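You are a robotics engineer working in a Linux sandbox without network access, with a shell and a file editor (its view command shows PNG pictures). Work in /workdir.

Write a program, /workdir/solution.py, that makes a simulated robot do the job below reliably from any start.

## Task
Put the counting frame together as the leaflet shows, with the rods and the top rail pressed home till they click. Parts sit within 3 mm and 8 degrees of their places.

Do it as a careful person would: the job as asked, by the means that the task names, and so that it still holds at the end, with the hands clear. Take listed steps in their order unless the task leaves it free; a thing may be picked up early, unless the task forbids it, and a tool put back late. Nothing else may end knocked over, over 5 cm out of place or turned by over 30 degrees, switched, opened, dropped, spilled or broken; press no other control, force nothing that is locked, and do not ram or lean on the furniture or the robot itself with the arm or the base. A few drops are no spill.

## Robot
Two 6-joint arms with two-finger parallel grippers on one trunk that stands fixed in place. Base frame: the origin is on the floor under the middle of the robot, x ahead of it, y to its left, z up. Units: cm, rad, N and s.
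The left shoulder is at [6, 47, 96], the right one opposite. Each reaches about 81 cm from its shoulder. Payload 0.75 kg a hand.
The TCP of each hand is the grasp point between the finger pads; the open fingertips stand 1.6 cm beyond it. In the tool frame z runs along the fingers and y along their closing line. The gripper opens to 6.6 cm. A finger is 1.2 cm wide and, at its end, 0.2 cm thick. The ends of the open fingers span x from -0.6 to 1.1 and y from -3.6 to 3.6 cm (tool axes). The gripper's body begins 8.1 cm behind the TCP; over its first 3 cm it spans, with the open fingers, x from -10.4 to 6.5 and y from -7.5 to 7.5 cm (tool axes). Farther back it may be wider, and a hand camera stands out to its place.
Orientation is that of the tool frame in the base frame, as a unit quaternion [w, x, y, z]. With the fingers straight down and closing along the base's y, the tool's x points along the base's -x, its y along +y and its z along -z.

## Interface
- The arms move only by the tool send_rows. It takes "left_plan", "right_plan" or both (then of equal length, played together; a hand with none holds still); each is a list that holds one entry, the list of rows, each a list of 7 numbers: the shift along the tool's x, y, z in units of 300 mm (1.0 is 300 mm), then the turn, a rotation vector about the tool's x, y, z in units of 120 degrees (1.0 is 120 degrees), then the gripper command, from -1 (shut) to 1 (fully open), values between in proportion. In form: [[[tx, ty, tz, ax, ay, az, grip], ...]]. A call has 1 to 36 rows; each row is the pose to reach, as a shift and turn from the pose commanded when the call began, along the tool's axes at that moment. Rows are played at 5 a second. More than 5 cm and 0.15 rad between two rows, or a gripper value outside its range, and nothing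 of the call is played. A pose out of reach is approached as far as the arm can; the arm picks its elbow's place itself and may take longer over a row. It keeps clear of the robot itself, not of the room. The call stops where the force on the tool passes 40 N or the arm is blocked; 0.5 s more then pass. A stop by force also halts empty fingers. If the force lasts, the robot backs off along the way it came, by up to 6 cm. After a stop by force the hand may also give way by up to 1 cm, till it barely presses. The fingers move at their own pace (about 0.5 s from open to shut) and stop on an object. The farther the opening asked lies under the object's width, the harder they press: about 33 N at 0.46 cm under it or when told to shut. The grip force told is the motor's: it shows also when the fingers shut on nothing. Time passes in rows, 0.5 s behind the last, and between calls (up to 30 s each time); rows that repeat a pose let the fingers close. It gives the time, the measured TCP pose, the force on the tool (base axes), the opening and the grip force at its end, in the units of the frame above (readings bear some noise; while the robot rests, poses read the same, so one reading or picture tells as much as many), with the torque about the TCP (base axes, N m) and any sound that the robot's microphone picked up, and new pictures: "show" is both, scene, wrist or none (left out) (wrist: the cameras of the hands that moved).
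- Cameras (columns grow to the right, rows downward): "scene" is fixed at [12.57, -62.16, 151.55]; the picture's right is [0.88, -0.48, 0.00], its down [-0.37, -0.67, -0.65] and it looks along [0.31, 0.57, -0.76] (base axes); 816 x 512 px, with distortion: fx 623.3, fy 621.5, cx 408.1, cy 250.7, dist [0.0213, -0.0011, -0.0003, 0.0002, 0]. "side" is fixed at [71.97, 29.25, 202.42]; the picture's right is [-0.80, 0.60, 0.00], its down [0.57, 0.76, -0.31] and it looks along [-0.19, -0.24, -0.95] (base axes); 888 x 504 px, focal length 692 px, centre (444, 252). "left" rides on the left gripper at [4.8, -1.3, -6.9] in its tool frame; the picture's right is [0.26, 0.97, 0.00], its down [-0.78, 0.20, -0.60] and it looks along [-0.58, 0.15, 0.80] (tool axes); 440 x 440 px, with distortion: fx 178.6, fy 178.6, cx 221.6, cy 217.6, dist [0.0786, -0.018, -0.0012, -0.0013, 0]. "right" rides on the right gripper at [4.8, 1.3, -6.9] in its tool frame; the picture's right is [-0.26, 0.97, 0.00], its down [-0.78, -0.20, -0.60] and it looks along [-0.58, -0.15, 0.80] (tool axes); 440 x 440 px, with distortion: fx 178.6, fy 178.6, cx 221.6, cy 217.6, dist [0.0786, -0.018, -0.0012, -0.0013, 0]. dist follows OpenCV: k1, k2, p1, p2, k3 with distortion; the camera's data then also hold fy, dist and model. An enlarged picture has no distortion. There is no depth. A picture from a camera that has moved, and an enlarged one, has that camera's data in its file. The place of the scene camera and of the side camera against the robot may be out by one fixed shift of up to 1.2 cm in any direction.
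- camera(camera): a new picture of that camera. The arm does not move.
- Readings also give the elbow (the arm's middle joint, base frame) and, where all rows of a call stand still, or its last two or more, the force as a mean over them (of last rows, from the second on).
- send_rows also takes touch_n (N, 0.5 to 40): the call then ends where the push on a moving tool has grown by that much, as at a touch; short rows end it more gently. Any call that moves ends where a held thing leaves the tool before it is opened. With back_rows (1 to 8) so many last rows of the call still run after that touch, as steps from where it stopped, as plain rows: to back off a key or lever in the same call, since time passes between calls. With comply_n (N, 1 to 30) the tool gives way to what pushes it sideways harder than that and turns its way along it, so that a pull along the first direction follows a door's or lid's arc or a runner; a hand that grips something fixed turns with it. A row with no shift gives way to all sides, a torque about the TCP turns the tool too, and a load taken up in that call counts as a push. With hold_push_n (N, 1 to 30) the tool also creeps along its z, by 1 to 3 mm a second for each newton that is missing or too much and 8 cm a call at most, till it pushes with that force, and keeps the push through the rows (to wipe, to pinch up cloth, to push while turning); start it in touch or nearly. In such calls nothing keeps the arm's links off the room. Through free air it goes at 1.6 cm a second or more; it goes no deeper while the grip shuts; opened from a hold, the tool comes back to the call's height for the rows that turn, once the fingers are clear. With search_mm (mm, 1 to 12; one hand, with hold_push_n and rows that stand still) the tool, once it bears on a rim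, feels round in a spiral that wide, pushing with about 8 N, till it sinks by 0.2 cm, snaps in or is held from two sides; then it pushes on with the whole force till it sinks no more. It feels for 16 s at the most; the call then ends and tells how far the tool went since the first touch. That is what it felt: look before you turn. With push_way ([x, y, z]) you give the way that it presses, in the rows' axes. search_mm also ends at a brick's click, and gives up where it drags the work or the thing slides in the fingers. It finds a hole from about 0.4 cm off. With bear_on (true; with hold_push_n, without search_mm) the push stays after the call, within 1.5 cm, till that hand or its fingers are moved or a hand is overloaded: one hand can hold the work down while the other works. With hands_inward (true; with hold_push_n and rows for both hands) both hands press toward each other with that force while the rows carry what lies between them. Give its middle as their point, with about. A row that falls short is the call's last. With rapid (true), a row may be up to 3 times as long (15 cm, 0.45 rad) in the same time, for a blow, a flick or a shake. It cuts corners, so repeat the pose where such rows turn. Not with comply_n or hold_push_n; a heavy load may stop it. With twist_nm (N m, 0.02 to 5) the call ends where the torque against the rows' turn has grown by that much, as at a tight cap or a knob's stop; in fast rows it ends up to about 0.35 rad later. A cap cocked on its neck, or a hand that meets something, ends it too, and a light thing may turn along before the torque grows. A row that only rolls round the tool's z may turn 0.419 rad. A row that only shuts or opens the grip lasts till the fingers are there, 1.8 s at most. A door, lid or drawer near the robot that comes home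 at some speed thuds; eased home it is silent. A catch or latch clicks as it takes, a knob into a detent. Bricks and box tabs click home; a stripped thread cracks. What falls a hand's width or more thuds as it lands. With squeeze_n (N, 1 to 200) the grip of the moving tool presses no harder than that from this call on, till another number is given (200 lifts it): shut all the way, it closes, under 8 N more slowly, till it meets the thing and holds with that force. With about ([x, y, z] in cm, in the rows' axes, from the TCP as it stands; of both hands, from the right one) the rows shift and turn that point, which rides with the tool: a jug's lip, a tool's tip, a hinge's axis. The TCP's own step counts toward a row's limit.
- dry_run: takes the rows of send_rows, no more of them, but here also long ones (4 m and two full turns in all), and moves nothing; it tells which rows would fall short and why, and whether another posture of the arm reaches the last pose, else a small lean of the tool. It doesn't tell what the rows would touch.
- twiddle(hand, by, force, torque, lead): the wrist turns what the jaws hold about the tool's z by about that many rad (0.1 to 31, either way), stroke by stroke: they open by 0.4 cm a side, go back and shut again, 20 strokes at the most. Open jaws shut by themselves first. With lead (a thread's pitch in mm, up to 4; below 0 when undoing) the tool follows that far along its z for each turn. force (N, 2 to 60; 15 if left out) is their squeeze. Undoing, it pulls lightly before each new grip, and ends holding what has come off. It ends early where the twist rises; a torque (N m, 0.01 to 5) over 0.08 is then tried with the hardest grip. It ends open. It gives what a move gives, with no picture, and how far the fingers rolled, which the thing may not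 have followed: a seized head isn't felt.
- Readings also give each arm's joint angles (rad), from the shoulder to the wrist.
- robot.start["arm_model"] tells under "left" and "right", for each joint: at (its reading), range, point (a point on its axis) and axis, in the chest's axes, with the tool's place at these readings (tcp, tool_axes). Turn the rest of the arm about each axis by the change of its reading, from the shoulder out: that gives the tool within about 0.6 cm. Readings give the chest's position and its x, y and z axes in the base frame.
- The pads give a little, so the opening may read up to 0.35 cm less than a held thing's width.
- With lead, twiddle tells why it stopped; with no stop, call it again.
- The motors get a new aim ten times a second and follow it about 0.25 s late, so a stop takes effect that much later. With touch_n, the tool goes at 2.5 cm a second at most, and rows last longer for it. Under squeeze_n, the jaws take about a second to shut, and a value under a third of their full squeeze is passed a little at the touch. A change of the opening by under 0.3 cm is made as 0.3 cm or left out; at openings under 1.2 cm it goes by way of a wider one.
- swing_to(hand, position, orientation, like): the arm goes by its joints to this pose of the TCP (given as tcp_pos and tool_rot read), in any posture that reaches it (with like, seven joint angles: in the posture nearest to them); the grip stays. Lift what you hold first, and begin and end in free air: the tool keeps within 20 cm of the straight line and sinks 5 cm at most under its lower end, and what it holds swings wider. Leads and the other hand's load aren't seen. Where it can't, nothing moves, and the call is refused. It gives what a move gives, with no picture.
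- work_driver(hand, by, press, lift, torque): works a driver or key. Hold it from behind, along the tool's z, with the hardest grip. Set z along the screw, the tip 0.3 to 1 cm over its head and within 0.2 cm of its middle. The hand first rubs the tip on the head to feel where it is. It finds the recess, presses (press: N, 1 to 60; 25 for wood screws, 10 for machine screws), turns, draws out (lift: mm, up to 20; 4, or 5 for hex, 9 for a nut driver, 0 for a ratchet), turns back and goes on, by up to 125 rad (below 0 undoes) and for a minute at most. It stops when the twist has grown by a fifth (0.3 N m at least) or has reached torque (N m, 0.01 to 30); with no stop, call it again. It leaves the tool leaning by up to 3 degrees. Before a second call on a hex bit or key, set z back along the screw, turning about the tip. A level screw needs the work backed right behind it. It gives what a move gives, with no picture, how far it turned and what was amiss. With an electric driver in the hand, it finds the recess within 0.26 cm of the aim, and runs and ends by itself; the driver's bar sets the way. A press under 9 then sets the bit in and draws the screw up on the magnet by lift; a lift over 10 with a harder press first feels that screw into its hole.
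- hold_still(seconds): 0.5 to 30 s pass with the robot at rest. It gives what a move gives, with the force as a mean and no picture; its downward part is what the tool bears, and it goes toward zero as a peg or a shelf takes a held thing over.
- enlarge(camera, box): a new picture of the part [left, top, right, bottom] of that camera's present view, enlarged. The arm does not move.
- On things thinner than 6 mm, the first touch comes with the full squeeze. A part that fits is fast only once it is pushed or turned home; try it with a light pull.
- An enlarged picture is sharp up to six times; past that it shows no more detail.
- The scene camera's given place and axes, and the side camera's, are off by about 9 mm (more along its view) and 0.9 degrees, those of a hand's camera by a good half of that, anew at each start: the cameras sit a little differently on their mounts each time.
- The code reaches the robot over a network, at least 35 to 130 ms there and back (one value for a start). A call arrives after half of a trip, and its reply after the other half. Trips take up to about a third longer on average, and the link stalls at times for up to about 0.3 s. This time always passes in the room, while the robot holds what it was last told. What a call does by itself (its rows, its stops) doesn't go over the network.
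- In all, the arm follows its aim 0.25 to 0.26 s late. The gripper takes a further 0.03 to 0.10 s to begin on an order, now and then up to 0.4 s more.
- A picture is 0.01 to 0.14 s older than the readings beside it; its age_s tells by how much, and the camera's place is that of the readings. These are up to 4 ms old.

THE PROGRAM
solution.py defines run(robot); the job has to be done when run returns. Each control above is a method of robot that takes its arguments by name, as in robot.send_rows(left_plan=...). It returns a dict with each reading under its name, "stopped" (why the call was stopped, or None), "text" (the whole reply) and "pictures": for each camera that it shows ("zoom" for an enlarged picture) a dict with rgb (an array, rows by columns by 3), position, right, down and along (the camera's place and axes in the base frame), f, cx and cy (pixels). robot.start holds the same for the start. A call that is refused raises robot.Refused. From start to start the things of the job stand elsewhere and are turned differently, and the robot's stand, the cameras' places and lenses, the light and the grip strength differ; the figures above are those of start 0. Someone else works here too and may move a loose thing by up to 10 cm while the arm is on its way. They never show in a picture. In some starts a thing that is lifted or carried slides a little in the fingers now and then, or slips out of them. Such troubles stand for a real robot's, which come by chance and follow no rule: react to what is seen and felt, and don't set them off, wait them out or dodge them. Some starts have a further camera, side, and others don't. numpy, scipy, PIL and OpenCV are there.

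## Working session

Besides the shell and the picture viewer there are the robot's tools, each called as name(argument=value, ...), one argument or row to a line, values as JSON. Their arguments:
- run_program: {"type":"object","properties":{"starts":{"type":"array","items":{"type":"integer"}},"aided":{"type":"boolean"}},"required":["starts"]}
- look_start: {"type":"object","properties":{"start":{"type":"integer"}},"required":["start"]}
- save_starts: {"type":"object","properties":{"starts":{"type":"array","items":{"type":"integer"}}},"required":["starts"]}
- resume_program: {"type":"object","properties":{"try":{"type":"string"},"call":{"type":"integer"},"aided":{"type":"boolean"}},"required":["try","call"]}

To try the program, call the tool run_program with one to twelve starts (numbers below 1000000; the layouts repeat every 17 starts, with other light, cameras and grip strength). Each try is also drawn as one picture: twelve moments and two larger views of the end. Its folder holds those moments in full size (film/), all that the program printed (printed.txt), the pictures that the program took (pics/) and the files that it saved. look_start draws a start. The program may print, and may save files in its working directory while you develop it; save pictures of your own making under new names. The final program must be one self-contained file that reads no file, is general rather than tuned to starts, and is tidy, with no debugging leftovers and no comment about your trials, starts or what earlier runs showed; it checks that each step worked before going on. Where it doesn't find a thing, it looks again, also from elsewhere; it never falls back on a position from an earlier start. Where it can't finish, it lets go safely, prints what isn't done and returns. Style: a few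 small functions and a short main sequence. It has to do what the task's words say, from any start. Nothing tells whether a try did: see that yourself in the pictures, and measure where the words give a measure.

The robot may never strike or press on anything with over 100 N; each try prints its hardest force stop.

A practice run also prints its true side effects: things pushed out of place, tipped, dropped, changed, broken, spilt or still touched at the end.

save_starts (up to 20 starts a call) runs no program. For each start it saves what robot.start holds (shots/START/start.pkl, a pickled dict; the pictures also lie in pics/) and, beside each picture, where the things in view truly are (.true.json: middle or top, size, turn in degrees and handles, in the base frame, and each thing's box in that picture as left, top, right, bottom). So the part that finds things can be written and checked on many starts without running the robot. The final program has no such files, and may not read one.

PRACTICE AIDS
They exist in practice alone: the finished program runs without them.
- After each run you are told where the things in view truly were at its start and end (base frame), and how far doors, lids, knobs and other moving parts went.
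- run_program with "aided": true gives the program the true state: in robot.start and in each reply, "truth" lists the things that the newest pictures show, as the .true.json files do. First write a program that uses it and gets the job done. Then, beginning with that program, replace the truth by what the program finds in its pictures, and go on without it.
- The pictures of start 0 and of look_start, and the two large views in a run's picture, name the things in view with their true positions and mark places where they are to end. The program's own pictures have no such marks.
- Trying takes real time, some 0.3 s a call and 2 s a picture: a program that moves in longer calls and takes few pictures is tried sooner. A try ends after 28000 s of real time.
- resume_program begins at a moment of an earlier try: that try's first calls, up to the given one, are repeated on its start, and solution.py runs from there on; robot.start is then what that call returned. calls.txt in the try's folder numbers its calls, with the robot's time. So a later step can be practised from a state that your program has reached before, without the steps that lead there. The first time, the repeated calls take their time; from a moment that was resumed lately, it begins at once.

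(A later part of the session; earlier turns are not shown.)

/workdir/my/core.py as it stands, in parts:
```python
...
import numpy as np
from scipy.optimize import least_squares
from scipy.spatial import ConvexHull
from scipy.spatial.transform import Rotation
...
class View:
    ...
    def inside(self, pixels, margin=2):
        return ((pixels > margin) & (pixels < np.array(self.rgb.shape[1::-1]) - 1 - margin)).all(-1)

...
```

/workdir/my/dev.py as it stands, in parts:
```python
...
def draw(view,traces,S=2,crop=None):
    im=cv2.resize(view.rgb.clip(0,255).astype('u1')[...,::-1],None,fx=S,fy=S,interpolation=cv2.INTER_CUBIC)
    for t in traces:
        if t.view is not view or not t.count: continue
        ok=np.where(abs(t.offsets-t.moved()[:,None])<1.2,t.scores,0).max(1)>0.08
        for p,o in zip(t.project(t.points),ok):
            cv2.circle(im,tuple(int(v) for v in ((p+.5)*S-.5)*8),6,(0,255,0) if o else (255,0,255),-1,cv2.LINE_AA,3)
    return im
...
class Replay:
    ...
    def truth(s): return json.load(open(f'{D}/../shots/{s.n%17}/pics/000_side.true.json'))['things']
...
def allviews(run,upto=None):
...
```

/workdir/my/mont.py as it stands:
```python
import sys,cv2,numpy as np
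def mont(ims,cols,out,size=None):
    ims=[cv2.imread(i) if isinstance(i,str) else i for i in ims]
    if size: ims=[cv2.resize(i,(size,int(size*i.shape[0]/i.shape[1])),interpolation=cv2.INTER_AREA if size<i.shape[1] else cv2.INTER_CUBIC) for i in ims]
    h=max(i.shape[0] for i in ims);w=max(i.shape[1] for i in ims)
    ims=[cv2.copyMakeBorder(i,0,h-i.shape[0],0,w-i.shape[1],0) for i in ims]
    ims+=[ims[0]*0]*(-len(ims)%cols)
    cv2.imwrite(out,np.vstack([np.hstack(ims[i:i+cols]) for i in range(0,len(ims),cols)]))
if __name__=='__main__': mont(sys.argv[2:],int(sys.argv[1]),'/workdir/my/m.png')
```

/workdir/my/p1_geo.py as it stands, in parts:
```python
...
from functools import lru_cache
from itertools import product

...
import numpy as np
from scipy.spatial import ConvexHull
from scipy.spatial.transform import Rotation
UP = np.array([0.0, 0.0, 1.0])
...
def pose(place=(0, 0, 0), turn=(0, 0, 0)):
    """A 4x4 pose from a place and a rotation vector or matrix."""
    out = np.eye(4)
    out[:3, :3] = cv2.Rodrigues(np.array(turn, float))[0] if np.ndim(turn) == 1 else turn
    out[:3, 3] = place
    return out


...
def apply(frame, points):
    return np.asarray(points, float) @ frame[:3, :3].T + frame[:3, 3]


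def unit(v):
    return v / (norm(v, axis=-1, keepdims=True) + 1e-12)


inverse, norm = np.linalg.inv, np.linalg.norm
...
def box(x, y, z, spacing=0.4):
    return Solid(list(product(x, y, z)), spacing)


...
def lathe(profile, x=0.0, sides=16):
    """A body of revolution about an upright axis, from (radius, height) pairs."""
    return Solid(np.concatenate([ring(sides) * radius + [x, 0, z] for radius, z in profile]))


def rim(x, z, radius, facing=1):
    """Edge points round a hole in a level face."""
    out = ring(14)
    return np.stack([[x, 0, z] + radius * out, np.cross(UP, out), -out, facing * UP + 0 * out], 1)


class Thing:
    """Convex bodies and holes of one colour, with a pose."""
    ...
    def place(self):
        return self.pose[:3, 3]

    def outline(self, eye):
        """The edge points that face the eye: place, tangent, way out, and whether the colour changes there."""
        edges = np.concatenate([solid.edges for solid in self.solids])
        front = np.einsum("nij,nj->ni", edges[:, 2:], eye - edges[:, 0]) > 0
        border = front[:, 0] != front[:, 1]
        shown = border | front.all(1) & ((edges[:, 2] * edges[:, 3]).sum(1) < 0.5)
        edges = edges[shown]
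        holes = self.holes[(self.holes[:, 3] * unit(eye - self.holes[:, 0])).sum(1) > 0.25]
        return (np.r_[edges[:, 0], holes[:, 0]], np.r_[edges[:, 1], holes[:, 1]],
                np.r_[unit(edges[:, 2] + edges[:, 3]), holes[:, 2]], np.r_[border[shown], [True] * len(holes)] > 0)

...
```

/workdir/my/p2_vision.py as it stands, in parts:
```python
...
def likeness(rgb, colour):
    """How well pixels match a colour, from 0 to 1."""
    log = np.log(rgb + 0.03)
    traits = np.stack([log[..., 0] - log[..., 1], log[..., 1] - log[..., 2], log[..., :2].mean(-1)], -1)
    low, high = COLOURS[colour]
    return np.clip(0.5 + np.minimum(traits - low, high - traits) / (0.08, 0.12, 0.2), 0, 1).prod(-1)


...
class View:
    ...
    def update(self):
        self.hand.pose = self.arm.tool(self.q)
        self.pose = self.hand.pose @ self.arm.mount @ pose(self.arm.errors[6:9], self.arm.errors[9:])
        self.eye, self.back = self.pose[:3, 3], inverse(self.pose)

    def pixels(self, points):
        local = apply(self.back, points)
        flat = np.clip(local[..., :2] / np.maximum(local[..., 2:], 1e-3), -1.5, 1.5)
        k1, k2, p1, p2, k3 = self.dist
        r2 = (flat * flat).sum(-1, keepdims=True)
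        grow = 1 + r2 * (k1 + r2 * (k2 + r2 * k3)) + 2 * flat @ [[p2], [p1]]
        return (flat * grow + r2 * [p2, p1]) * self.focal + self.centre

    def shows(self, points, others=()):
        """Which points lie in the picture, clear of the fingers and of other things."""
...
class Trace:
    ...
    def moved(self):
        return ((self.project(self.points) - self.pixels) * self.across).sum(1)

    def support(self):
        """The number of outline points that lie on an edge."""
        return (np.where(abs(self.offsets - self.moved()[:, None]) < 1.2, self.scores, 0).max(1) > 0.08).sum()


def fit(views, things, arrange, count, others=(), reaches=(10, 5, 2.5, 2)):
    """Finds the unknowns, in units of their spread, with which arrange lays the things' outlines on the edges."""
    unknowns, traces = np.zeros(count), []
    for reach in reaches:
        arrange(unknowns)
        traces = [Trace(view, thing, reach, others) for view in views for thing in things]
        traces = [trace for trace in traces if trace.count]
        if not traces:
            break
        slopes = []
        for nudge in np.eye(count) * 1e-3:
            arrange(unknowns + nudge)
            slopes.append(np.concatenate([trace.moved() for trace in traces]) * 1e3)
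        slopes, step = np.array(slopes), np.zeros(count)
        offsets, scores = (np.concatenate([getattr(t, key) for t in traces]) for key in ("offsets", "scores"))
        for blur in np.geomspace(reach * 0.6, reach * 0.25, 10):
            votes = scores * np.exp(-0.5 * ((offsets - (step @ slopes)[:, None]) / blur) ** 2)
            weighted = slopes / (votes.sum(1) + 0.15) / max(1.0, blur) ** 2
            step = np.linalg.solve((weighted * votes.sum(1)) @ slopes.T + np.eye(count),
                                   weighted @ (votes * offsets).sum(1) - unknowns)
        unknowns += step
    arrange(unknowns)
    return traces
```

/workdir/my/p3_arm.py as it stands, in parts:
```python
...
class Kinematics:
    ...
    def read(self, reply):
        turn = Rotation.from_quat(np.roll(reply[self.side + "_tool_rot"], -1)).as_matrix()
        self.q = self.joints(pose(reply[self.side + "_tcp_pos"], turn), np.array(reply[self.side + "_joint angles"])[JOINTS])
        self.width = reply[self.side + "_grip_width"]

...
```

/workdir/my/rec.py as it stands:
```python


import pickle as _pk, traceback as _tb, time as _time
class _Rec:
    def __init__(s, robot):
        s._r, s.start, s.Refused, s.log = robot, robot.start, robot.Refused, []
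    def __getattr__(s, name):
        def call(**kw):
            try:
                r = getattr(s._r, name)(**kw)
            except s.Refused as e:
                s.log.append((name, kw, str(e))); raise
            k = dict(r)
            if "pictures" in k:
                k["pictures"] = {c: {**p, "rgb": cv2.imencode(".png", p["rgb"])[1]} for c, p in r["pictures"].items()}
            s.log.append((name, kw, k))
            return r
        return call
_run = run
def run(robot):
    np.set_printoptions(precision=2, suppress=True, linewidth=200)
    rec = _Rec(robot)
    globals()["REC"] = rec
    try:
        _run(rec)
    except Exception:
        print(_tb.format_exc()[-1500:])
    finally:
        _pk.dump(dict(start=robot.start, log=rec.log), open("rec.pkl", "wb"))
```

View /workdir/my/m.png

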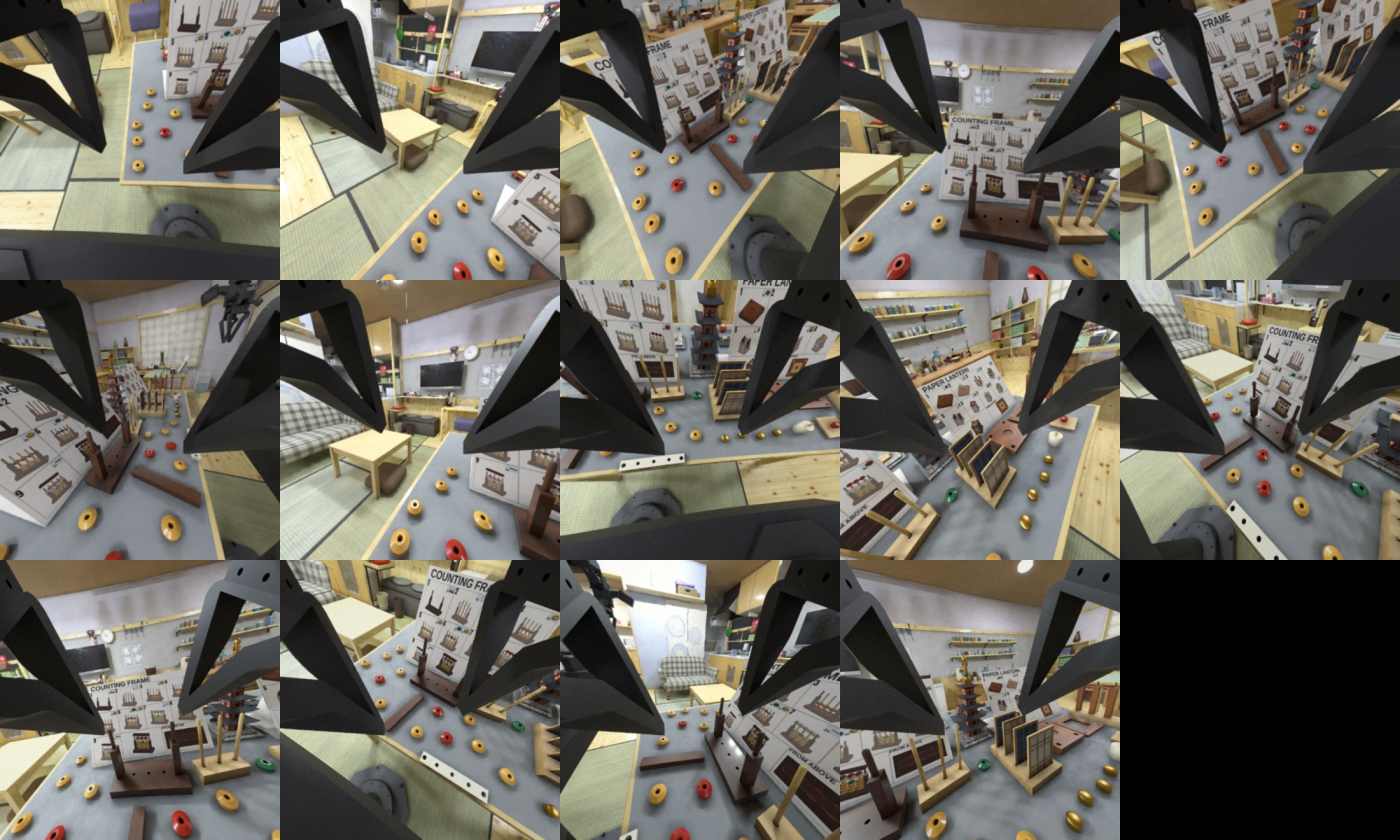

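```bash
cd /workdir/my; python - <<'E'
s=open('p1_geo.py').read()
s=s.replace(".sum(1) < 0.5)",".sum(1) < 0.6)")
s=s.replace("from scipy.spatial import ConvexHull","from scipy.optimize import least_squares\nfrom scipy.spatial import ConvexHull").replace("from itertools import product","from itertools import combinations, product")
s+='''

# ---------------------------------------------------------------- the parts

PITCH, SPAN, BASE, SHOULDER, PIN, ROD, BEAD = 4.2, 7.8, 2.4, 11.55, 17.3, 15.8, 1.86
BEADS = {"yellow": 11, "green": 1, "red": 3}


def peg(radius, tip, low, high, x=0.0):
    return lathe([(tip, low), (radius, low + 0.42), (radius, high - 0.42), (tip, high)], x)


# Colour, bodies and holes. Beads are centred on their middle, the rest on their underside.
SHAPES = {
    "stand": ("brown", [box((-10, 10), (-4.2, 4.2), (0.15, BASE))]
              + [box((x - 0.88, x + 0.88), (-1.28, 1.28), (2, SHOULDER)) for x in (-SPAN, SPAN)]
              + [peg(0.495, 0.22, 10.8, PIN, x) for x in (-SPAN, SPAN)], [rim(k * PITCH, BASE, 0.4) for k in (-1, 0, 1)]),
    "holder": ("wood", [box((-6, 6), (-2.4, 2.4), (0.15, 3.07))], []),
    "beam": ("white", [box((-8.7, 8.7), (-1.3, 1.3), (0, 1.2))],
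             [rim(x, z, radius, up) for z, up in ((0, -1), (1.2, 1))
              for x, radius in ((-SPAN, 0.51), (-PITCH, 0.43), (0, 0.43), (PITCH, 0.43), (SPAN, 0.51))]),
    "rail": ("brown", [box((-8.7, 8.7), (-1.3, 1.3), (0, 1.8))], []),
    "rod": ("wood", [peg(0.405, 0.18, 0, ROD)], []),
    "bead": (None, [lathe([(0.9, -0.93), (1.805, -0.4), (1.805, 0.4), (0.9, 0.93)], sides=28)],
             [rim(0, up * 0.84, 0.435, up) for up in (-1, 1)])}


def part(name, frame, colour=None):
    return Thing(name, colour or SHAPES[name][0], *SHAPES[name][1:], frame)
'''
open('p1_geo.py','w').write(s)
s=open('p2_vision.py').read()
a=s.index("    def support(self):");b=s.index("def fit(")
s=s[:a]+'''    def matches(self):
        """How well each outline point lies on an edge, from 0 to 1."""
        return np.where(abs(self.offsets - self.moved()[:, None]) < 1.2, self.scores, 0).max(1)


'''+s[b:]
s+='''

def locate(thing, views, shift, turn, others=(), reaches=(10, 5, 2.5, 2)):
    """Fits a thing's pose, free by so many cm and rad about its own axes; gives the match and the points seen."""
    guess, spread = thing.pose, np.concatenate([np.broadcast_to(shift, 3), np.broadcast_to(turn, 3)])

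    def arrange(unknowns):
        thing.pose = guess @ pose(*np.split(unknowns * spread, 2))

    matches = np.concatenate([[0], *(trace.matches() for trace in fit(views, [thing], arrange, 6, others, reaches))])
    return matches.mean(), len(matches) - 1
'''
open('p2_vision.py','w').write(s)
s=open('dev.py').read().replace("ok=np.where(abs(t.offsets-t.moved()[:,None])<1.2,t.scores,0).max(1)>0.08","ok=t.matches()>0.08")
open('dev.py','w').write(s)
E
cat > p5_find.py <<'E'


# ---------------------------------------------------------------- finding things

CELL = 1 / 3
GRID = np.stack(np.meshgrid(np.arange(12, 82, CELL), np.arange(-68, 42, CELL), indexing="ij"), -1)


def overhead(view, height):
    """The picture as seen from above on a level plane, and where it shows that plane well."""
    points = np.dstack([GRID, np.full(GRID.shape[:2], height)])
    seen = unit(view.eye - points)[..., 2] > 0.45
    seen[seen] = view.shows(points[seen])
    return view.colours(view.pixels(points)), seen


def table_grey(views, height):
    """The colour in which a camera shows the table."""
    samples = np.concatenate([rgb[seen] for rgb, seen in (overhead(view, height) for view in views)])
    samples = samples[(np.ptp(samples, axis=1) < 0.17 * samples.max(1)) & (samples.min(1) > 0.4)]
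    return np.median(samples, 0) * views[0].arm.white


def smooth(image, inside):
    return cv2.filter2D(image.astype(np.float32), -1, inside / inside.sum(), borderType=cv2.BORDER_CONSTANT)


def peaks(score, least, apart):
    """The cells of the local maxima of a score, best first."""
    cells = np.argwhere((score > least) & (score >= cv2.dilate(score, np.ones((apart, apart)))))
    return sorted(map(tuple, cells), key=lambda cell: -score[cell])


def spot_beads(view, table):
    """The beads that lie on the table in a view."""
    rgb, seen = overhead(view, table + 1.1)
    radius = norm(np.mgrid[-10:11, -10:11] * CELL, axis=0)
    found = []
    for colour in BEADS:
        like = likeness(rgb, colour) * seen
        score = smooth(like, (radius > 0.5) & (radius < 1.6)) - smooth(like, (radius > 2.5) & (radius < 3.2))
        for cell in peaks(score, 0.4, 9):
            bead = part("bead", pose([*GRID[cell], table + BEAD / 2]), colour)
            match, count = locate(bead, [view], (0.5, 0.5, 0.2), 0, reaches=(4, 2, 2))
            bead.match = match, count, score[cell]
            if match > 0.3 and count > 30 and all(norm(bead.place - other.place) > 2 for other in found):
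                found.append(bead)
    return found


def pair_up(places, colours, owners, gate):
    """Pairs of sightings in two views that are the same bead: those that agree on the shift between the views."""
    pairs = []
    for one, other in combinations(np.unique(owners), 2):
        near = np.array([(i, j) for i in np.flatnonzero(owners == one) for j in np.flatnonzero(owners == other)
                         if colours[i] == colours[j] and norm(places[i] - places[j]) < gate], int).reshape(-1, 2)
        shifts = places[near[:, 0]] - places[near[:, 1]]
        agree = norm(shifts[:, None] - shifts, axis=2) < 1.3
        if len(near) > 2 and agree.sum(1).max() > 2:
            pairs += list(near[agree[agree.sum(1).argmax()]])
    return np.array(pairs)


ERROR_SPREAD = np.array([0.01, 0.01, 0.01, 0.035, 0.035, 0.035, 0.4, 0.4, 0.4, 0.008, 0.008, 0.008])


def set_errors(views, errors):
    """Gives the two arms these errors, in units of their spread."""
    for view in views:
        view.arm.errors = errors[:12] * ERROR_SPREAD if view.arm.side == "left" else errors[12:24] * ERROR_SPREAD
        view.update()


def calibrate_on_beads(views, table):
    """Sets the arms' errors so that all views agree on where the beads lie; gives the table's height."""
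    sightings = [(k, bead) for k, view in enumerate(views) for bead in spot_beads(view, table)]
    owners, colours = np.array([k for k, _ in sightings]), [bead.colour for _, bead in sightings]
    rays = np.array([apply(views[k].back, bead.place) for k, bead in sightings])

    def places(unknowns):
        set_errors(views, unknowns)
        frames = np.array([view.pose for view in views])[owners]
        eyes, ways = frames[:, :3, 3], np.einsum("nij,nj->ni", frames[:, :3, :3], rays)
        return eyes + ways * (table + 2 * unknowns[24] + BEAD / 2 - eyes[:, 2:]) / ways[:, 2:]

    def misses(unknowns, pairs):
        return np.r_[np.diff(places(unknowns)[pairs], axis=1).ravel() / 0.3, unknowns * 0.3]

    unknowns = np.zeros(25)
    for gate in (8, 3, 1):
        pairs = pair_up(places(unknowns), colours, owners, gate)
        unknowns = least_squares(misses, unknowns, args=(pairs,), loss="cauchy" if gate < 8 else "soft_l1", max_nfev=25).x
    places(unknowns)
    return table + 2 * unknowns[24]


def find_beads(views, table):
    """The beads on which the views agree, the surest first."""
    sightings = [bead for view in views for bead in spot_beads(view, table)]
    groups = [[other for other in sightings if other.colour == bead.colour and norm(other.place - bead.place) < 0.8]
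              for bead in sightings]
    found = []
    for group in sorted(groups, key=len, reverse=True):
        bead = part("bead", pose([*np.mean([b.place[:2] for b in group], 0), table + BEAD / 2]), group[0].colour)
        if len(group) >= min(2, len(views)) and all(norm(bead.place - other.place) > 3 for other in found):
            found.append(bead)
            bead.n = len(group)
    return found


def find_block(name, views, table, others=()):
    """The block of this kind whose colour and edges fit the views best, with its match."""
    colour, solids, _ = SHAPES[name]
    length, width, height = solids[0].corners.max(0)
    layers = [overhead(view, table + height) for view in views]
    like = sum(likeness(rgb, colour) * seen for rgb, seen in layers) / (sum(seen for _, seen in layers) + 0.1)
    size = int((norm([length, width]) + 2) / CELL)
    x, y = np.mgrid[-size:size + 1, -size:size + 1] * CELL
    angles, scores = np.radians(np.arange(0, 180, 4)), []
    for angle in angles:
        out = np.maximum(abs(x * np.cos(angle) + y * np.sin(angle)) - length, abs(y * np.cos(angle) - x * np.sin(angle)) - width)
        scores.append(smooth(like, out < 0) - smooth(like, (out > 0.3) & (out < 1.6)))
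    scores, tries = np.array(scores), []
    for cell in peaks(scores.max(0), 0.1, 13)[:5]:
        block = part(name, pose([*GRID[cell], table], UP * angles[scores[:, cell[0], cell[1]].argmax()]))
        match, count = locate(block, views, (1, 1, 0), (0, 0, 0.06), others, (12, 6, 3, 2))
        tries.append((match * count / (count + 30), block))
        block.info = round(scores.max(0)[cell], 2), round(match, 2), count
    find_block.tries = tries
    return max(tries, key=lambda pair: pair[0], default=(0, None))
E
cat > t_find.py <<'E'
from dev import *
for run in sys.argv[1:]:
    t0=time.time();R,arms,V=allviews(run,31);T=R.truth()
    for a in arms.values(): a.white=table_grey([v for v in V if v.arm is a],73)
    tz=calibrate_on_beads(V,73);t1=time.time()
    print(run,'table',round(tz,2),[a.white.round() for a in arms.values()]);[print(' ',np.degrees(a.errors[:6]).round(1),a.errors[6:9].round(2),np.degrees(a.errors[9:]).round(1)) for a in arms.values()]
    B=find_beads(V,tz);TB=np.array([t['centre'] for t in T if 'bead' in t['name']])
    print(' ',len(B),[(b.colour[0],b.n,round(float(norm(TB-b.place,axis=1).min()),1)) for b in B])
    S=[b for v in V for b in spot_beads(v,tz)];d=np.array([min(norm((b.place-o.place)[:2]) for o in B) for b in S]);m=np.array([b.match for b in S])
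    print('  sightings',len(S),'false',(d>1).sum(),m[d>1].round(2).tolist(),'true pct',np.percentile(m[d<1],[5,50],axis=0).round(2).tolist(),'med d',np.median(d).round(3))
    for n in('stand','holder','beam','rail'):
        q,b=find_block(n,V,tz);print(' ',n,b.place.round(1),[tuple(map(float,t.info)) for _,t in find_block.tries])
    print('  time',t1-t0,time.time()-t1)
E
python t_find.py 007_start0 007_start5 007_start16 007_start10
```

```text
007_start0 table 73.08 [array([150., 149., 146.]), array([165., 164., 160.])]
  [-1.8 -0.4  0.1  4.2  1.9 -2.5] [ 0.42 -0.28 -0.2 ] [-0.5  0.1  0.2]
  [ 0.8 -0.4  0.2 -1.1  0.1  0.1] [ 0.16 -0.17 -0.49] [0.  0.5 0.3]
  16 [('g', 10, 0.1), ('y', 9, 0.4), ('r', 9, 0.5), ('y', 9, 0.2), ('r', 9, 0.1), ('y', 7, 0.5), ('y', 7, 0.5), ('y', 7, 0.2), ('y', 6, 0.4), ('y', 5, 0.3), ('y', 5, 0.1), ('y', 5, 0.2), ('y', 5, 0.2), ('y', 4, 0.6), ('r', 4, 0.5), ('y', 3, 18.4)]
  sightings 106 false 2 [[0.36, 60.0, 0.85], [0.42, 76.0, 0.49]] true pct [[0.31, 48.6, 0.75], [0.48, 59.0, 0.92]] med d 0.071
  stand [57.3 -8.9 73.1] [(0.5299999713897705, 0.46, 4597.0), (0.46000000834465027, 0.15, 3607.0), (0.3799999952316284, 0.14, 2008.0), (0.3700000047683716, 0.1, 1902.0), (0.3499999940395355, 0.13, 2295.0)]
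  holder [ 56.7 -34.3  73.1] [(0.5400000214576721, 0.44, 1383.0), (0.4399999976158142, 0.22, 738.0), (0.38999998569488525, 0.24, 1406.0), (0.38999998569488525, 0.19, 792.0), (0.3799999952316284, 0.15, 464.0)]
  beam [46.8 -6.3 73.1] [(0.800000011920929, 0.55, 1860.0), (0.3799999952316284, 0.09, 1565.0), (0.3700000047683716, 0.09, 750.0), (0.3700000047683716, 0.09, 729.0), (0.36000001430511475, 0.07, 1519.0)]
  rail [39.9 -9.4 73.1] [(0.8799999952316284, 0.55, 957.0), (0.5600000023841858, 0.22, 1507.0), (0.47999998927116394, 0.35, 1421.0), (0.4699999988079071, 0.37, 1439.0), (0.46000000834465027, 0.09, 990.0)]
  time 2.9639389514923096 7.284393072128296
007_start5 table 73.14 [array([120., 121., 118.]), array([132., 132., 128.])]
  [-0.2  0.1 -0.1 -1.4  2.3 -2.1] [ 0.11 -0.51  0.4 ] [-0.   0.1  0.2]
  [ 0.3 -0.1 -0.2  1.4 -0.5 -3.5] [ 0.08 -0.03 -1.43] [-0.3 -0.5 -0.6]
  16 [('y', 10, 0.7), ('r', 10, 0.7), ('g', 10, 0.6), ('y', 9, 1.0), ('y', 9, 0.7), ('y', 8, 0.8), ('y', 8, 0.7), ('y', 8, 0.6), ('y', 7, 0.8), ('y', 7, 0.6), ('y', 6, 0.7), ('r', 6, 0.6), ('r', 5, 0.7), ('y', 4, 0.6), ('y', 4, 0.5), ('y', 2, 23.6)]
  sightings 119 false 5 [[0.39, 60.0, 0.81], [0.32, 74.0, 0.43], [0.31, 60.0, 0.65], [0.3, 59.0, 0.47], [0.39, 60.0, 0.84]] true pct [[0.32, 51.6, 0.65], [0.5, 59.0, 0.94]] med d 0.052
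  stand [57.5 -5.5 73.1] [(0.47999998927116394, 0.48, 4636.0), (0.46000000834465027, 0.1, 1848.0), (0.41999998688697815, 0.17, 3704.0), (0.3700000047683716, 0.17, 2018.0), (0.3199999928474426, 0.11, 3017.0)]
  holder [ 61.5 -26.1  73.1] [(0.6100000143051147, 0.43, 1396.0), (0.47999998927116394, 0.11, 340.0), (0.44999998807907104, 0.05, 266.0), (0.44999998807907104, 0.21, 783.0), (0.4300000071525574, 0.14, 454.0)]
  beam [ 45.7 -10.4  73.1] [(0.8600000143051147, 0.6, 1824.0), (0.4399999976158142, 0.12, 1879.0), (0.41999998688697815, 0.1, 735.0), (0.3400000035762787, 0.12, 2247.0), (0.3400000035762787, 0.05, 1592.0)]
  rail [38.2 -3.9 73.1] [(0.9200000166893005, 0.64, 797.0), (0.44999998807907104, 0.35, 1413.0), (0.44999998807907104, 0.35, 1407.0), (0.38999998569488525, 0.2, 1537.0), (0.3700000047683716, 0.13, 592.0)]
  time 2.7701425552368164 7.044004917144775
007_start16 table 73.11 [array([149., 152., 153.]), array([138., 143., 144.])]
  [ 0.3  0.4 -0.4 -3.6  1.6 -1.4] [ 0.16 -0.05  0.13] [0.3 0.4 0.4]
  [ 1.4  0.4 -0.6 -2.  -1.3  1.9] [ 0.34  0.13 -0.08] [ 0.  -0.1  0. ]
  16 [('y', 10, 0.7), ('r', 10, 0.6), ('y', 9, 0.6), ('y', 9, 0.6), ('g', 9, 0.8), ('y', 8, 0.8), ('y', 7, 0.8), ('r', 7, 0.6), ('y', 5, 0.6), ('y', 5, 0.5), ('y', 5, 0.5), ('y', 5, 0.6), ('y', 4, 21.2), ('r', 4, 0.4), ('y', 3, 0.5), ('y', 3, 0.6)]
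  sightings 106 false 3 [[0.43, 59.0, 0.78], [0.33, 60.0, 0.75], [0.35, 60.0, 0.75]] true pct [[0.35, 35.9, 0.63], [0.54, 59.0, 0.92]] med d 0.061
  stand [54.7 -4.8 73.1] [(0.5600000023841858, 0.49, 4572.0), (0.4699999988079071, 0.14, 3998.0), (0.4000000059604645, 0.12, 1849.0), (0.3700000047683716, 0.13, 2647.0), (0.33000001311302185, 0.06, 3085.0)]
  holder [ 54.5 -23.7  73.1] [(0.6200000047683716, 0.39, 1352.0), (0.6100000143051147, 0.12, 291.0), (0.4699999988079071, 0.1, 149.0), (0.4399999976158142, 0.15, 387.0), (0.4300000071525574, 0.2, 260.0)]
  beam [ 30.2 -20.3  73.1] [(0.7799999713897705, 0.74, 597.0), (0.4699999988079071, 0.04, 1129.0), (0.4000000059604645, 0.08, 717.0), (0.3799999952316284, 0.06, 868.0), (0.3100000023841858, 0.09, 1910.0)]
  rail [39.2 -0.2 73.1] [(0.8199999928474426, 0.6, 977.0), (0.44999998807907104, 0.36, 1362.0), (0.44999998807907104, 0.36, 1318.0), (0.38999998569488525, 0.14, 525.0), (0.38999998569488525, 0.14, 521.0)]
  time 2.6443872451782227 6.77249002456665
007_start10 table 73.51 [array([178., 184., 183.]), array([170., 167., 164.])]
  [-1.6 -0.4 -0.3  3.6  2.3 -1.5] [-0.05 -0.09 -0.9 ] [0.4 0.  0.1]
  [ 1.3 -0.2 -0.1 -1.7 -0.5 -1.3] [-0.46 -0.14 -0.3 ] [-0.1  0.7  0.5]
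  15 [('y', 10, 0.7), ('y', 9, 0.7), ('r', 9, 0.7), ('y', 8, 0.6), ('y', 7, 0.7), ('r', 7, 0.7), ('y', 6, 0.7), ('y', 6, 0.6), ('r', 6, 0.6), ('y', 5, 0.7), ('y', 4, 0.6), ('g', 3, 0.8), ('y', 2, 0.6), ('y', 2, 0.6), ('y', 2, 0.7)]
  sightings 89 false 3 [[0.35, 59.0, 0.67], [0.31, 59.0, 0.58], [0.36, 60.0, 0.69]] true pct [[0.32, 47.0, 0.64], [0.52, 59.0, 0.91]] med d 0.049
  stand [ 48.4 -15.5  73.5] [(0.6100000143051147, 0.42, 4457.0), (0.5199999809265137, 0.12, 4368.0), (0.41999998688697815, 0.14, 1645.0), (0.4099999964237213, 0.11, 1717.0), (0.4099999964237213, 0.13, 1681.0)]
  holder [ 49.3 -33.8  73.5] [(0.5699999928474426, 0.3, 1224.0), (0.3499999940395355, 0.09, 510.0), (0.3199999928474426, 0.17, 376.0), (0.3100000023841858, 0.09, 1392.0), (0.30000001192092896, 0.08, 767.0)]
  beam [ 39.4 -14.5  73.5] [(0.7699999809265137, 0.63, 1169.0), (0.3799999952316284, 0.08, 1463.0), (0.3100000023841858, 0.09, 2272.0), (0.28999999165534973, 0.06, 1130.0), (0.25999999046325684, 0.04, 2099.0)]
  rail [ 28.8 -15.3  73.5] [(0.9100000262260437, 0.58, 752.0), (0.4300000071525574, 0.27, 529.0), (0.4099999964237213, 0.29, 1309.0), (0.4000000059604645, 0.28, 1325.0), (0.3799999952316284, 0.15, 511.0)]
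  time 2.5421507358551025 6.39457893371582
```

```bash
cd /workdir/my; cat >> p5_find.py <<'E'


def refine(views, things, table):
    """Fits the arms' errors, the table's height and the things that stand on it together; gives that height."""
    arms = {view.arm.side: view.arm for view in views}
    errors = np.concatenate([arms[side].errors / ERROR_SPREAD for side in ("left", "right")])
    guesses = [thing.pose for thing in things]

    def arrange(unknowns):
        set_errors(views, errors + unknowns[:24])
        for thing, guess, (x, y, turn) in zip(things, guesses, unknowns[25:].reshape(-1, 3)):
            thing.pose = guess @ pose([x, y, unknowns[24]], UP * 0.03 * turn * (thing.name != "bead"))

    traces = fit(views, things, arrange, 25 + 3 * len(things), things, (4, 2.5, 2))
    refine.traces = traces
    return table + things[0].place[2] - guesses[0][2, 3]
E
cat > t_find2.py <<'E'
from dev import *
ims=[]
for run in sys.argv[1:]:
    R,arms,V=allviews(run,31);T=R.truth()
    for a in arms.values(): a.white=table_grey([v for v in V if v.arm is a],73)
    tz=calibrate_on_beads(V,73)
    B=find_beads(V,tz);TB=np.array([t['centre'] for t in T if 'bead' in t['name']])
    K=[find_block(n,V,tz)[1] for n in('stand','holder','beam','rail')]
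    print(run,[(round(locate(b,V,(.3,.3,0),0,K,(3,2))[0],2),b.place[:2].round().tolist() if norm(TB-b.place,axis=1).min()>3 else '') for b in B])
    F=[b for b in B if norm(TB-b.place,axis=1).min()>3];B=[b for b in B if b not in F]
    t0=time.time();tz=refine(V,K+B,tz);print(' table',round(tz,2),time.time()-t0)
    for a in arms.values(): print(' ',np.degrees(a.errors[:6]).round(1),a.errors[6:9].round(2),np.degrees(a.errors[9:]).round(1))
    P=np.array([b.place for b in B]);Q=TB[norm(P[:,None]-TB,axis=2).argmin(1)]
    A=np.c_[P[:,:2],np.ones(len(P))];M=np.linalg.lstsq(A,Q[:,:2],rcond=None)[0];print('  scale',np.linalg.svd(M[:2])[1],'rms',(A@M-Q[:,:2]).std(0))
    for a in arms.values():
        v=[v for v in V if v.arm is a][3];im=draw(v,[],4)
        for s in v.hand.solids:
            for p in v.pixels(apply(v.hand.pose,s.edges[:,0])): cv2.circle(im,tuple(int(x) for x in (p+.5)*4),2,(0,255,0),-1)
        ims.append(im[560:1040,480:1280])
    pickle.dump({s:a.errors for s,a in arms.items()},open(f'/tmp/err_{R.n}.pkl','wb'))
mont(ims,2,'m.png',600)
E
python t_find2.py 007_start0 007_start5 007_start16 007_start10
```

```text
007_start0 [(np.float64(0.53), ''), (np.float64(0.43), ''), (np.float64(0.51), ''), (np.float64(0.39), ''), (np.float64(0.54), ''), (np.float64(0.44), ''), (np.float64(0.31), ''), (np.float64(0.46), ''), (np.float64(0.41), ''), (np.float64(0.46), ''), (np.float64(0.44), ''), (np.float64(0.51), ''), (np.float64(0.51), ''), (np.float64(0.31), ''), (np.float64(0.54), ''), (np.float64(0.14), [72.0, -14.0])]
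 table 73.17 2.8838741779327393
  [-1.6 -0.5  0.4  4.4  1.9 -2.4] [ 0.36 -0.28 -0.28] [-0.6  0.2  0.2]
  [ 1.  -0.5  0.4 -1.1  0.2  0.2] [ 0.26 -0.17 -0.49] [0.  0.4 0.3]
  scale [0.997 0.996] rms [0.026 0.024]
007_start5 [(np.float64(0.47), ''), (np.float64(0.55), ''), (np.float64(0.63), ''), (np.float64(0.38), ''), (np.float64(0.5), ''), (np.float64(0.4), ''), (np.float64(0.46), ''), (np.float64(0.47), ''), (np.float64(0.41), ''), (np.float64(0.5), ''), (np.float64(0.53), ''), (np.float64(0.67), ''), (np.float64(0.59), ''), (np.float64(0.52), ''), (np.float64(0.51), ''), (np.float64(0.18), [72.0, -9.0])]
 table 72.93 3.003694534301758
  [-0.2  0.4 -0.3 -1.4  2.3 -2. ] [ 0.07 -0.61  0.44] [-0.1  0.1  0.2]
  [ 0.1  0.1 -0.3  1.3 -0.5 -3.7] [-0.   -0.05 -1.43] [-0.3 -0.4 -0.5]
  scale [0.999 0.998] rms [0.034 0.032]
007_start16 [(np.float64(0.43), ''), (np.float64(0.62), ''), (np.float64(0.46), ''), (np.float64(0.55), ''), (np.float64(0.6), ''), (np.float64(0.42), ''), (np.float64(0.37), ''), (np.float64(0.61), ''), (np.float64(0.49), ''), (np.float64(0.57), ''), (np.float64(0.6), ''), (np.float64(0.53), ''), (np.float64(0.23), [68.0, -4.0]), (np.float64(0.64), ''), (np.float64(0.64), ''), (np.float64(0.57), '')]
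 table 73.04 2.60972261428833
  [ 0.4  0.6 -0.6 -3.8  1.6 -1.5] [ 0.2  -0.03  0.19] [0.3 0.4 0.4]
  [ 1.4  0.3 -0.6 -2.1 -1.4  1.9] [ 0.36  0.06 -0.05] [-0.  -0.1 -0. ]
  scale [0.998 0.996] rms [0.038 0.029]
007_start10 [(np.float64(0.42), ''), (np.float64(0.43), ''), (np.float64(0.53), ''), (np.float64(0.52), ''), (np.float64(0.44), ''), (np.float64(0.58), ''), (np.float64(0.38), ''), (np.float64(0.46), ''), (np.float64(0.64), ''), (np.float64(0.52), ''), (np.float64(0.44), ''), (np.float64(0.44), ''), (np.float64(0.6), ''), (np.float64(0.56), ''), (np.float64(0.48), '')]
 table 73.02 2.783869504928589
  [-1.8 -0.1 -0.2  3.5  2.  -1.5] [-0.06 -0.15 -0.82] [0.4 0.1 0.1]
  [ 1.2  0.2 -0.2 -1.9 -0.7 -1.4] [-0.43 -0.21 -0.25] [-0.1  0.8  0.5]
  scale [1.    0.999] rms [0.031 0.034]
```

View /workdir/my/m.png

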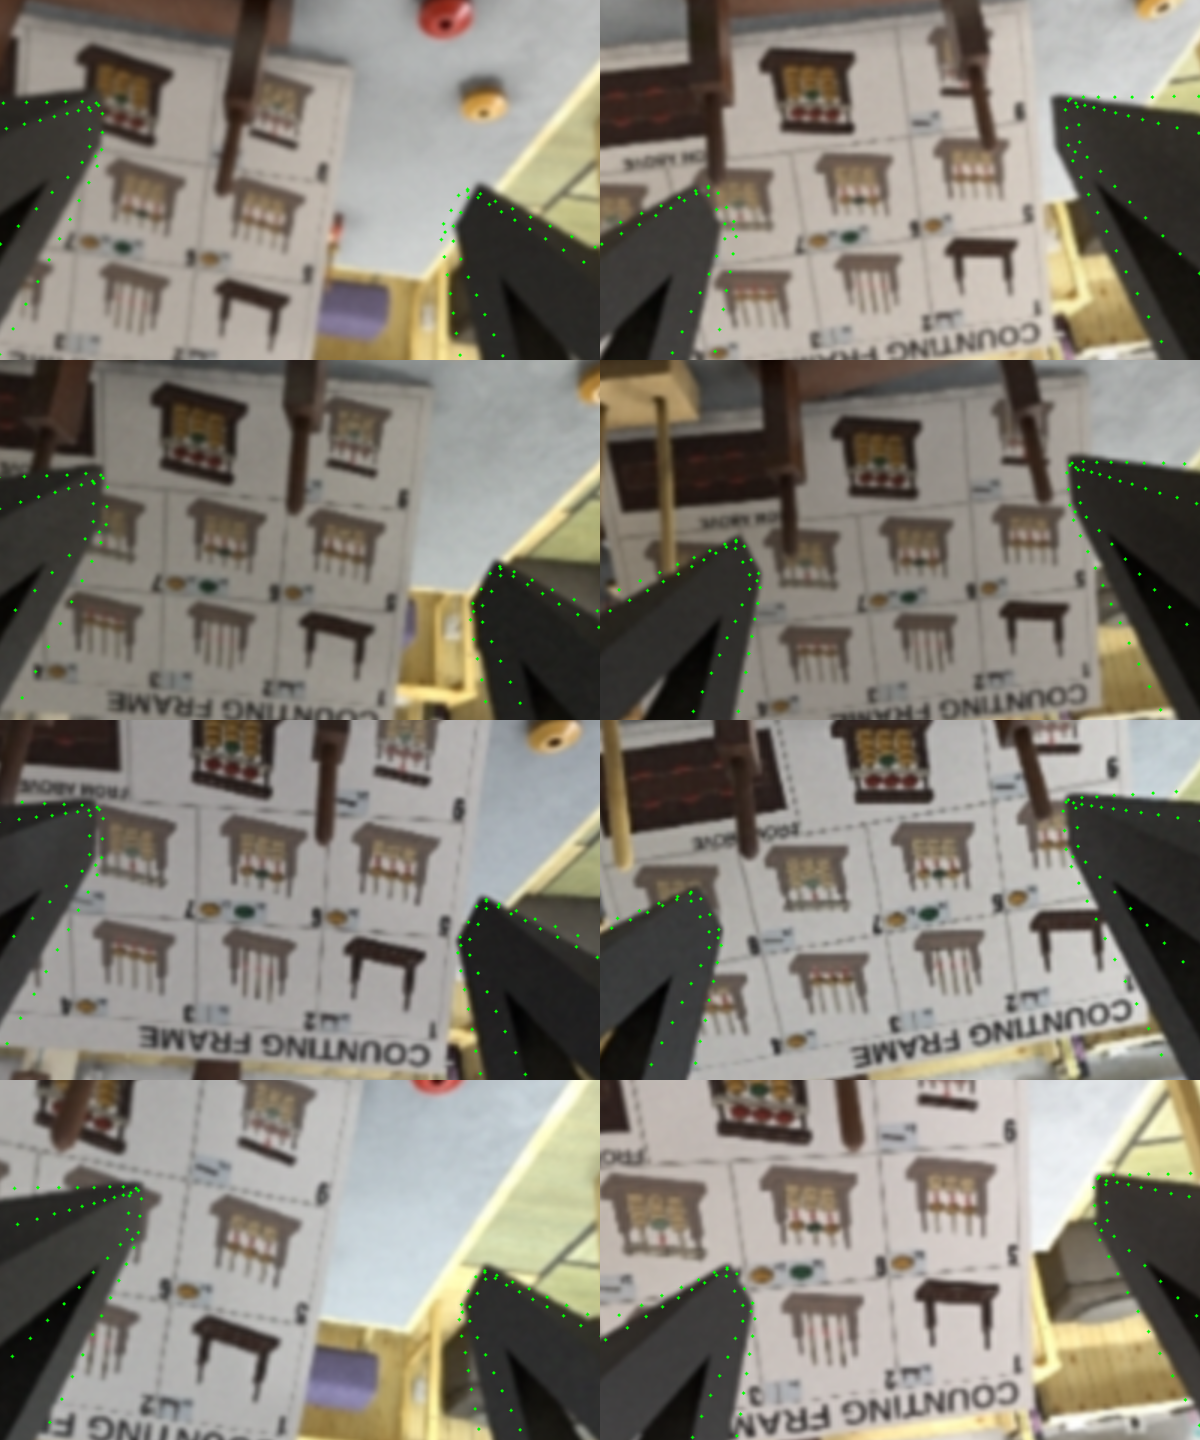

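```bash
cd /workdir/my; cat > t_finger.py <<'E'
from dev import *
from skimage_free import *
E
cat > t_finger.py <<'E'
from dev import *
data=[]
for n in (0,5,16,10):
    R,arms,V=allviews(f'007_start{n}',31);E=pickle.load(open(f'/tmp/err_{n}.pkl','rb'))
    for s,a in arms.items():
        a.errors=E[s];W=[v for v in V if v.arm is a];v=W[0];v.update()
        g=np.mean([w.rgb.mean(2) for w in W],0);g=cv2.resize(g,None,fx=4,fy=4,interpolation=cv2.INTER_CUBIC)
        fg=np.median(g[cv2.erode((g<70).astype('u1'),np.ones((9,9)))>0]);bg=cv2.dilate(cv2.GaussianBlur(g,(0,0),2),np.ones((17,17)));lo=cv2.erode(g,np.ones((17,17)))
        m=((g<(bg+lo)/2)&(lo<62)|(bg<65)).astype('u1')
        C=np.concatenate(cv2.findContours(m,cv2.RETR_LIST,cv2.CHAIN_APPROX_NONE)[0])[:,0]
        C=C[(bg-lo)[C[:,1],C[:,0]]>35];C=(C+.5)/4-.5
        for k in(-1,1):
            tip=v.pixels(apply(v.hand.pose,[[.2,k*3.3,1.6]]))[0];c=C[norm(C-tip,axis=1)<55][::4]
            data.append((v,k,c,len(data)//2))
def corners(p,k,L=4.5):
    z,x0,x1,y0,y1,sx0,sx1,sy0,sy1=p
    return np.array([[x,k*y,z-s] for s in(0,L/2,L) for x in(x0+sx0*s,x1+sx1*s) for y in(y0+sy0*s,y1+sy1*s)])
p0=np.array([1.6,-.3,.75,3.3,3.5,-.36,.35,.1,.38])
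def res(u,show=None):
    out=[]
    for v,k,c,j in data:
        P=v.pixels(apply(v.hand.pose,corners(u[:9],k)+u[9+3*j:12+3*j]));H=cv2.convexHull(P.astype('f4'))
        out+=[cv2.pointPolygonTest(H,(float(a),float(b)),True) for a,b in c]
    return np.r_[np.array(out)*.3,u[9:]/.1,(u[:9]-p0)/[.1,.2,.2,.1,.1,.2,.2,.1,.2]]
u=np.r_[p0,np.zeros(24)]
for fs in(1,.2,.1):
    r=least_squares(lambda w:res(w-1),u+1,loss='cauchy',f_scale=fs,diff_step=2e-3);u=r.x-1
print(u[:9]);print(u[9:].reshape(-1,3).T);print(np.percentile(abs(r.fun[:-33])/.3,[50,75,90]))
ims=[]
for v,k,c,j in data[:8]:
    im=draw(v,[],5);P=v.pixels(apply(v.hand.pose,corners(u[:9],k)+u[9+3*j:12+3*j]));H=cv2.convexHull(((P+.5)*5).astype('i4'));cv2.polylines(im,[H],True,(0,255,0))
    for p in c: cv2.circle(im,tuple(int(x) for x in (p+.5)*5),1,(0,0,255),-1)
    x,y=(c.mean(0)*5).astype(int);ims.append(im[y-200:y+200,x-200:x+200])
mont(ims,4,'m.png',330)
E
python t_finger.py
```

```text
[ 1.601 -0.177  0.833  3.33   3.499 -0.366  0.156  0.103  0.546]
[[ 0.247  0.016  0.017 -0.028 -0.004 -0.049  0.027 -0.058]
 [ 0.054 -0.256 -0.067  0.044 -0.079  0.041  0.05  -0.021]
 [-0.207 -0.003  0.047  0.135 -0.015  0.121  0.007  0.   ]]
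[0.158 0.327 0.74 ]
```

View /workdir/my/m.png

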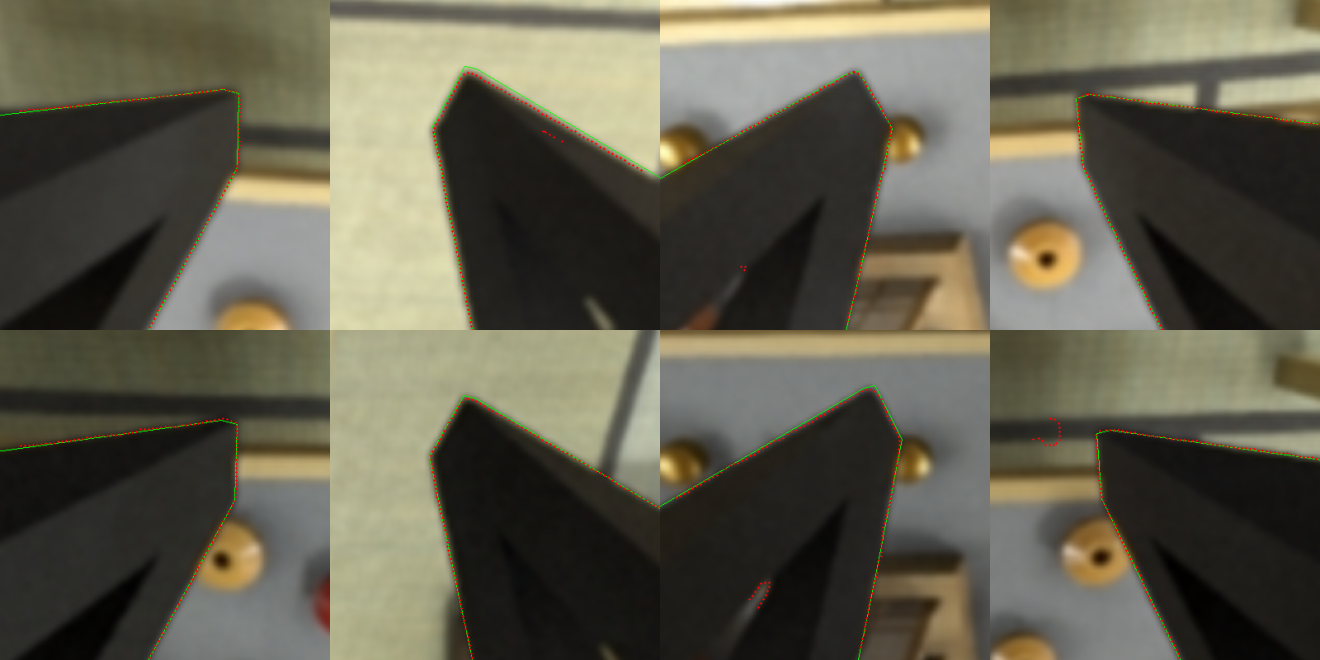

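```bash
cd /workdir/my; sed -i 's/\[.1,.2,.2,.1,.1,.2,.2,.1,.2\]/[.1,.2,.2,.1,.1,.2,.003,.1,.2]/' t_finger.py; python t_finger.py
```

```text
[ 1.601 -0.178  0.832  3.33   3.499 -0.366  0.156  0.103  0.546]
[[ 0.247  0.017  0.018 -0.027 -0.003 -0.048  0.028 -0.057]
 [ 0.054 -0.256 -0.067  0.044 -0.079  0.041  0.05  -0.021]
 [-0.207 -0.003  0.046  0.135 -0.015  0.121  0.007  0.   ]]
[0.158 0.327 0.739]
```

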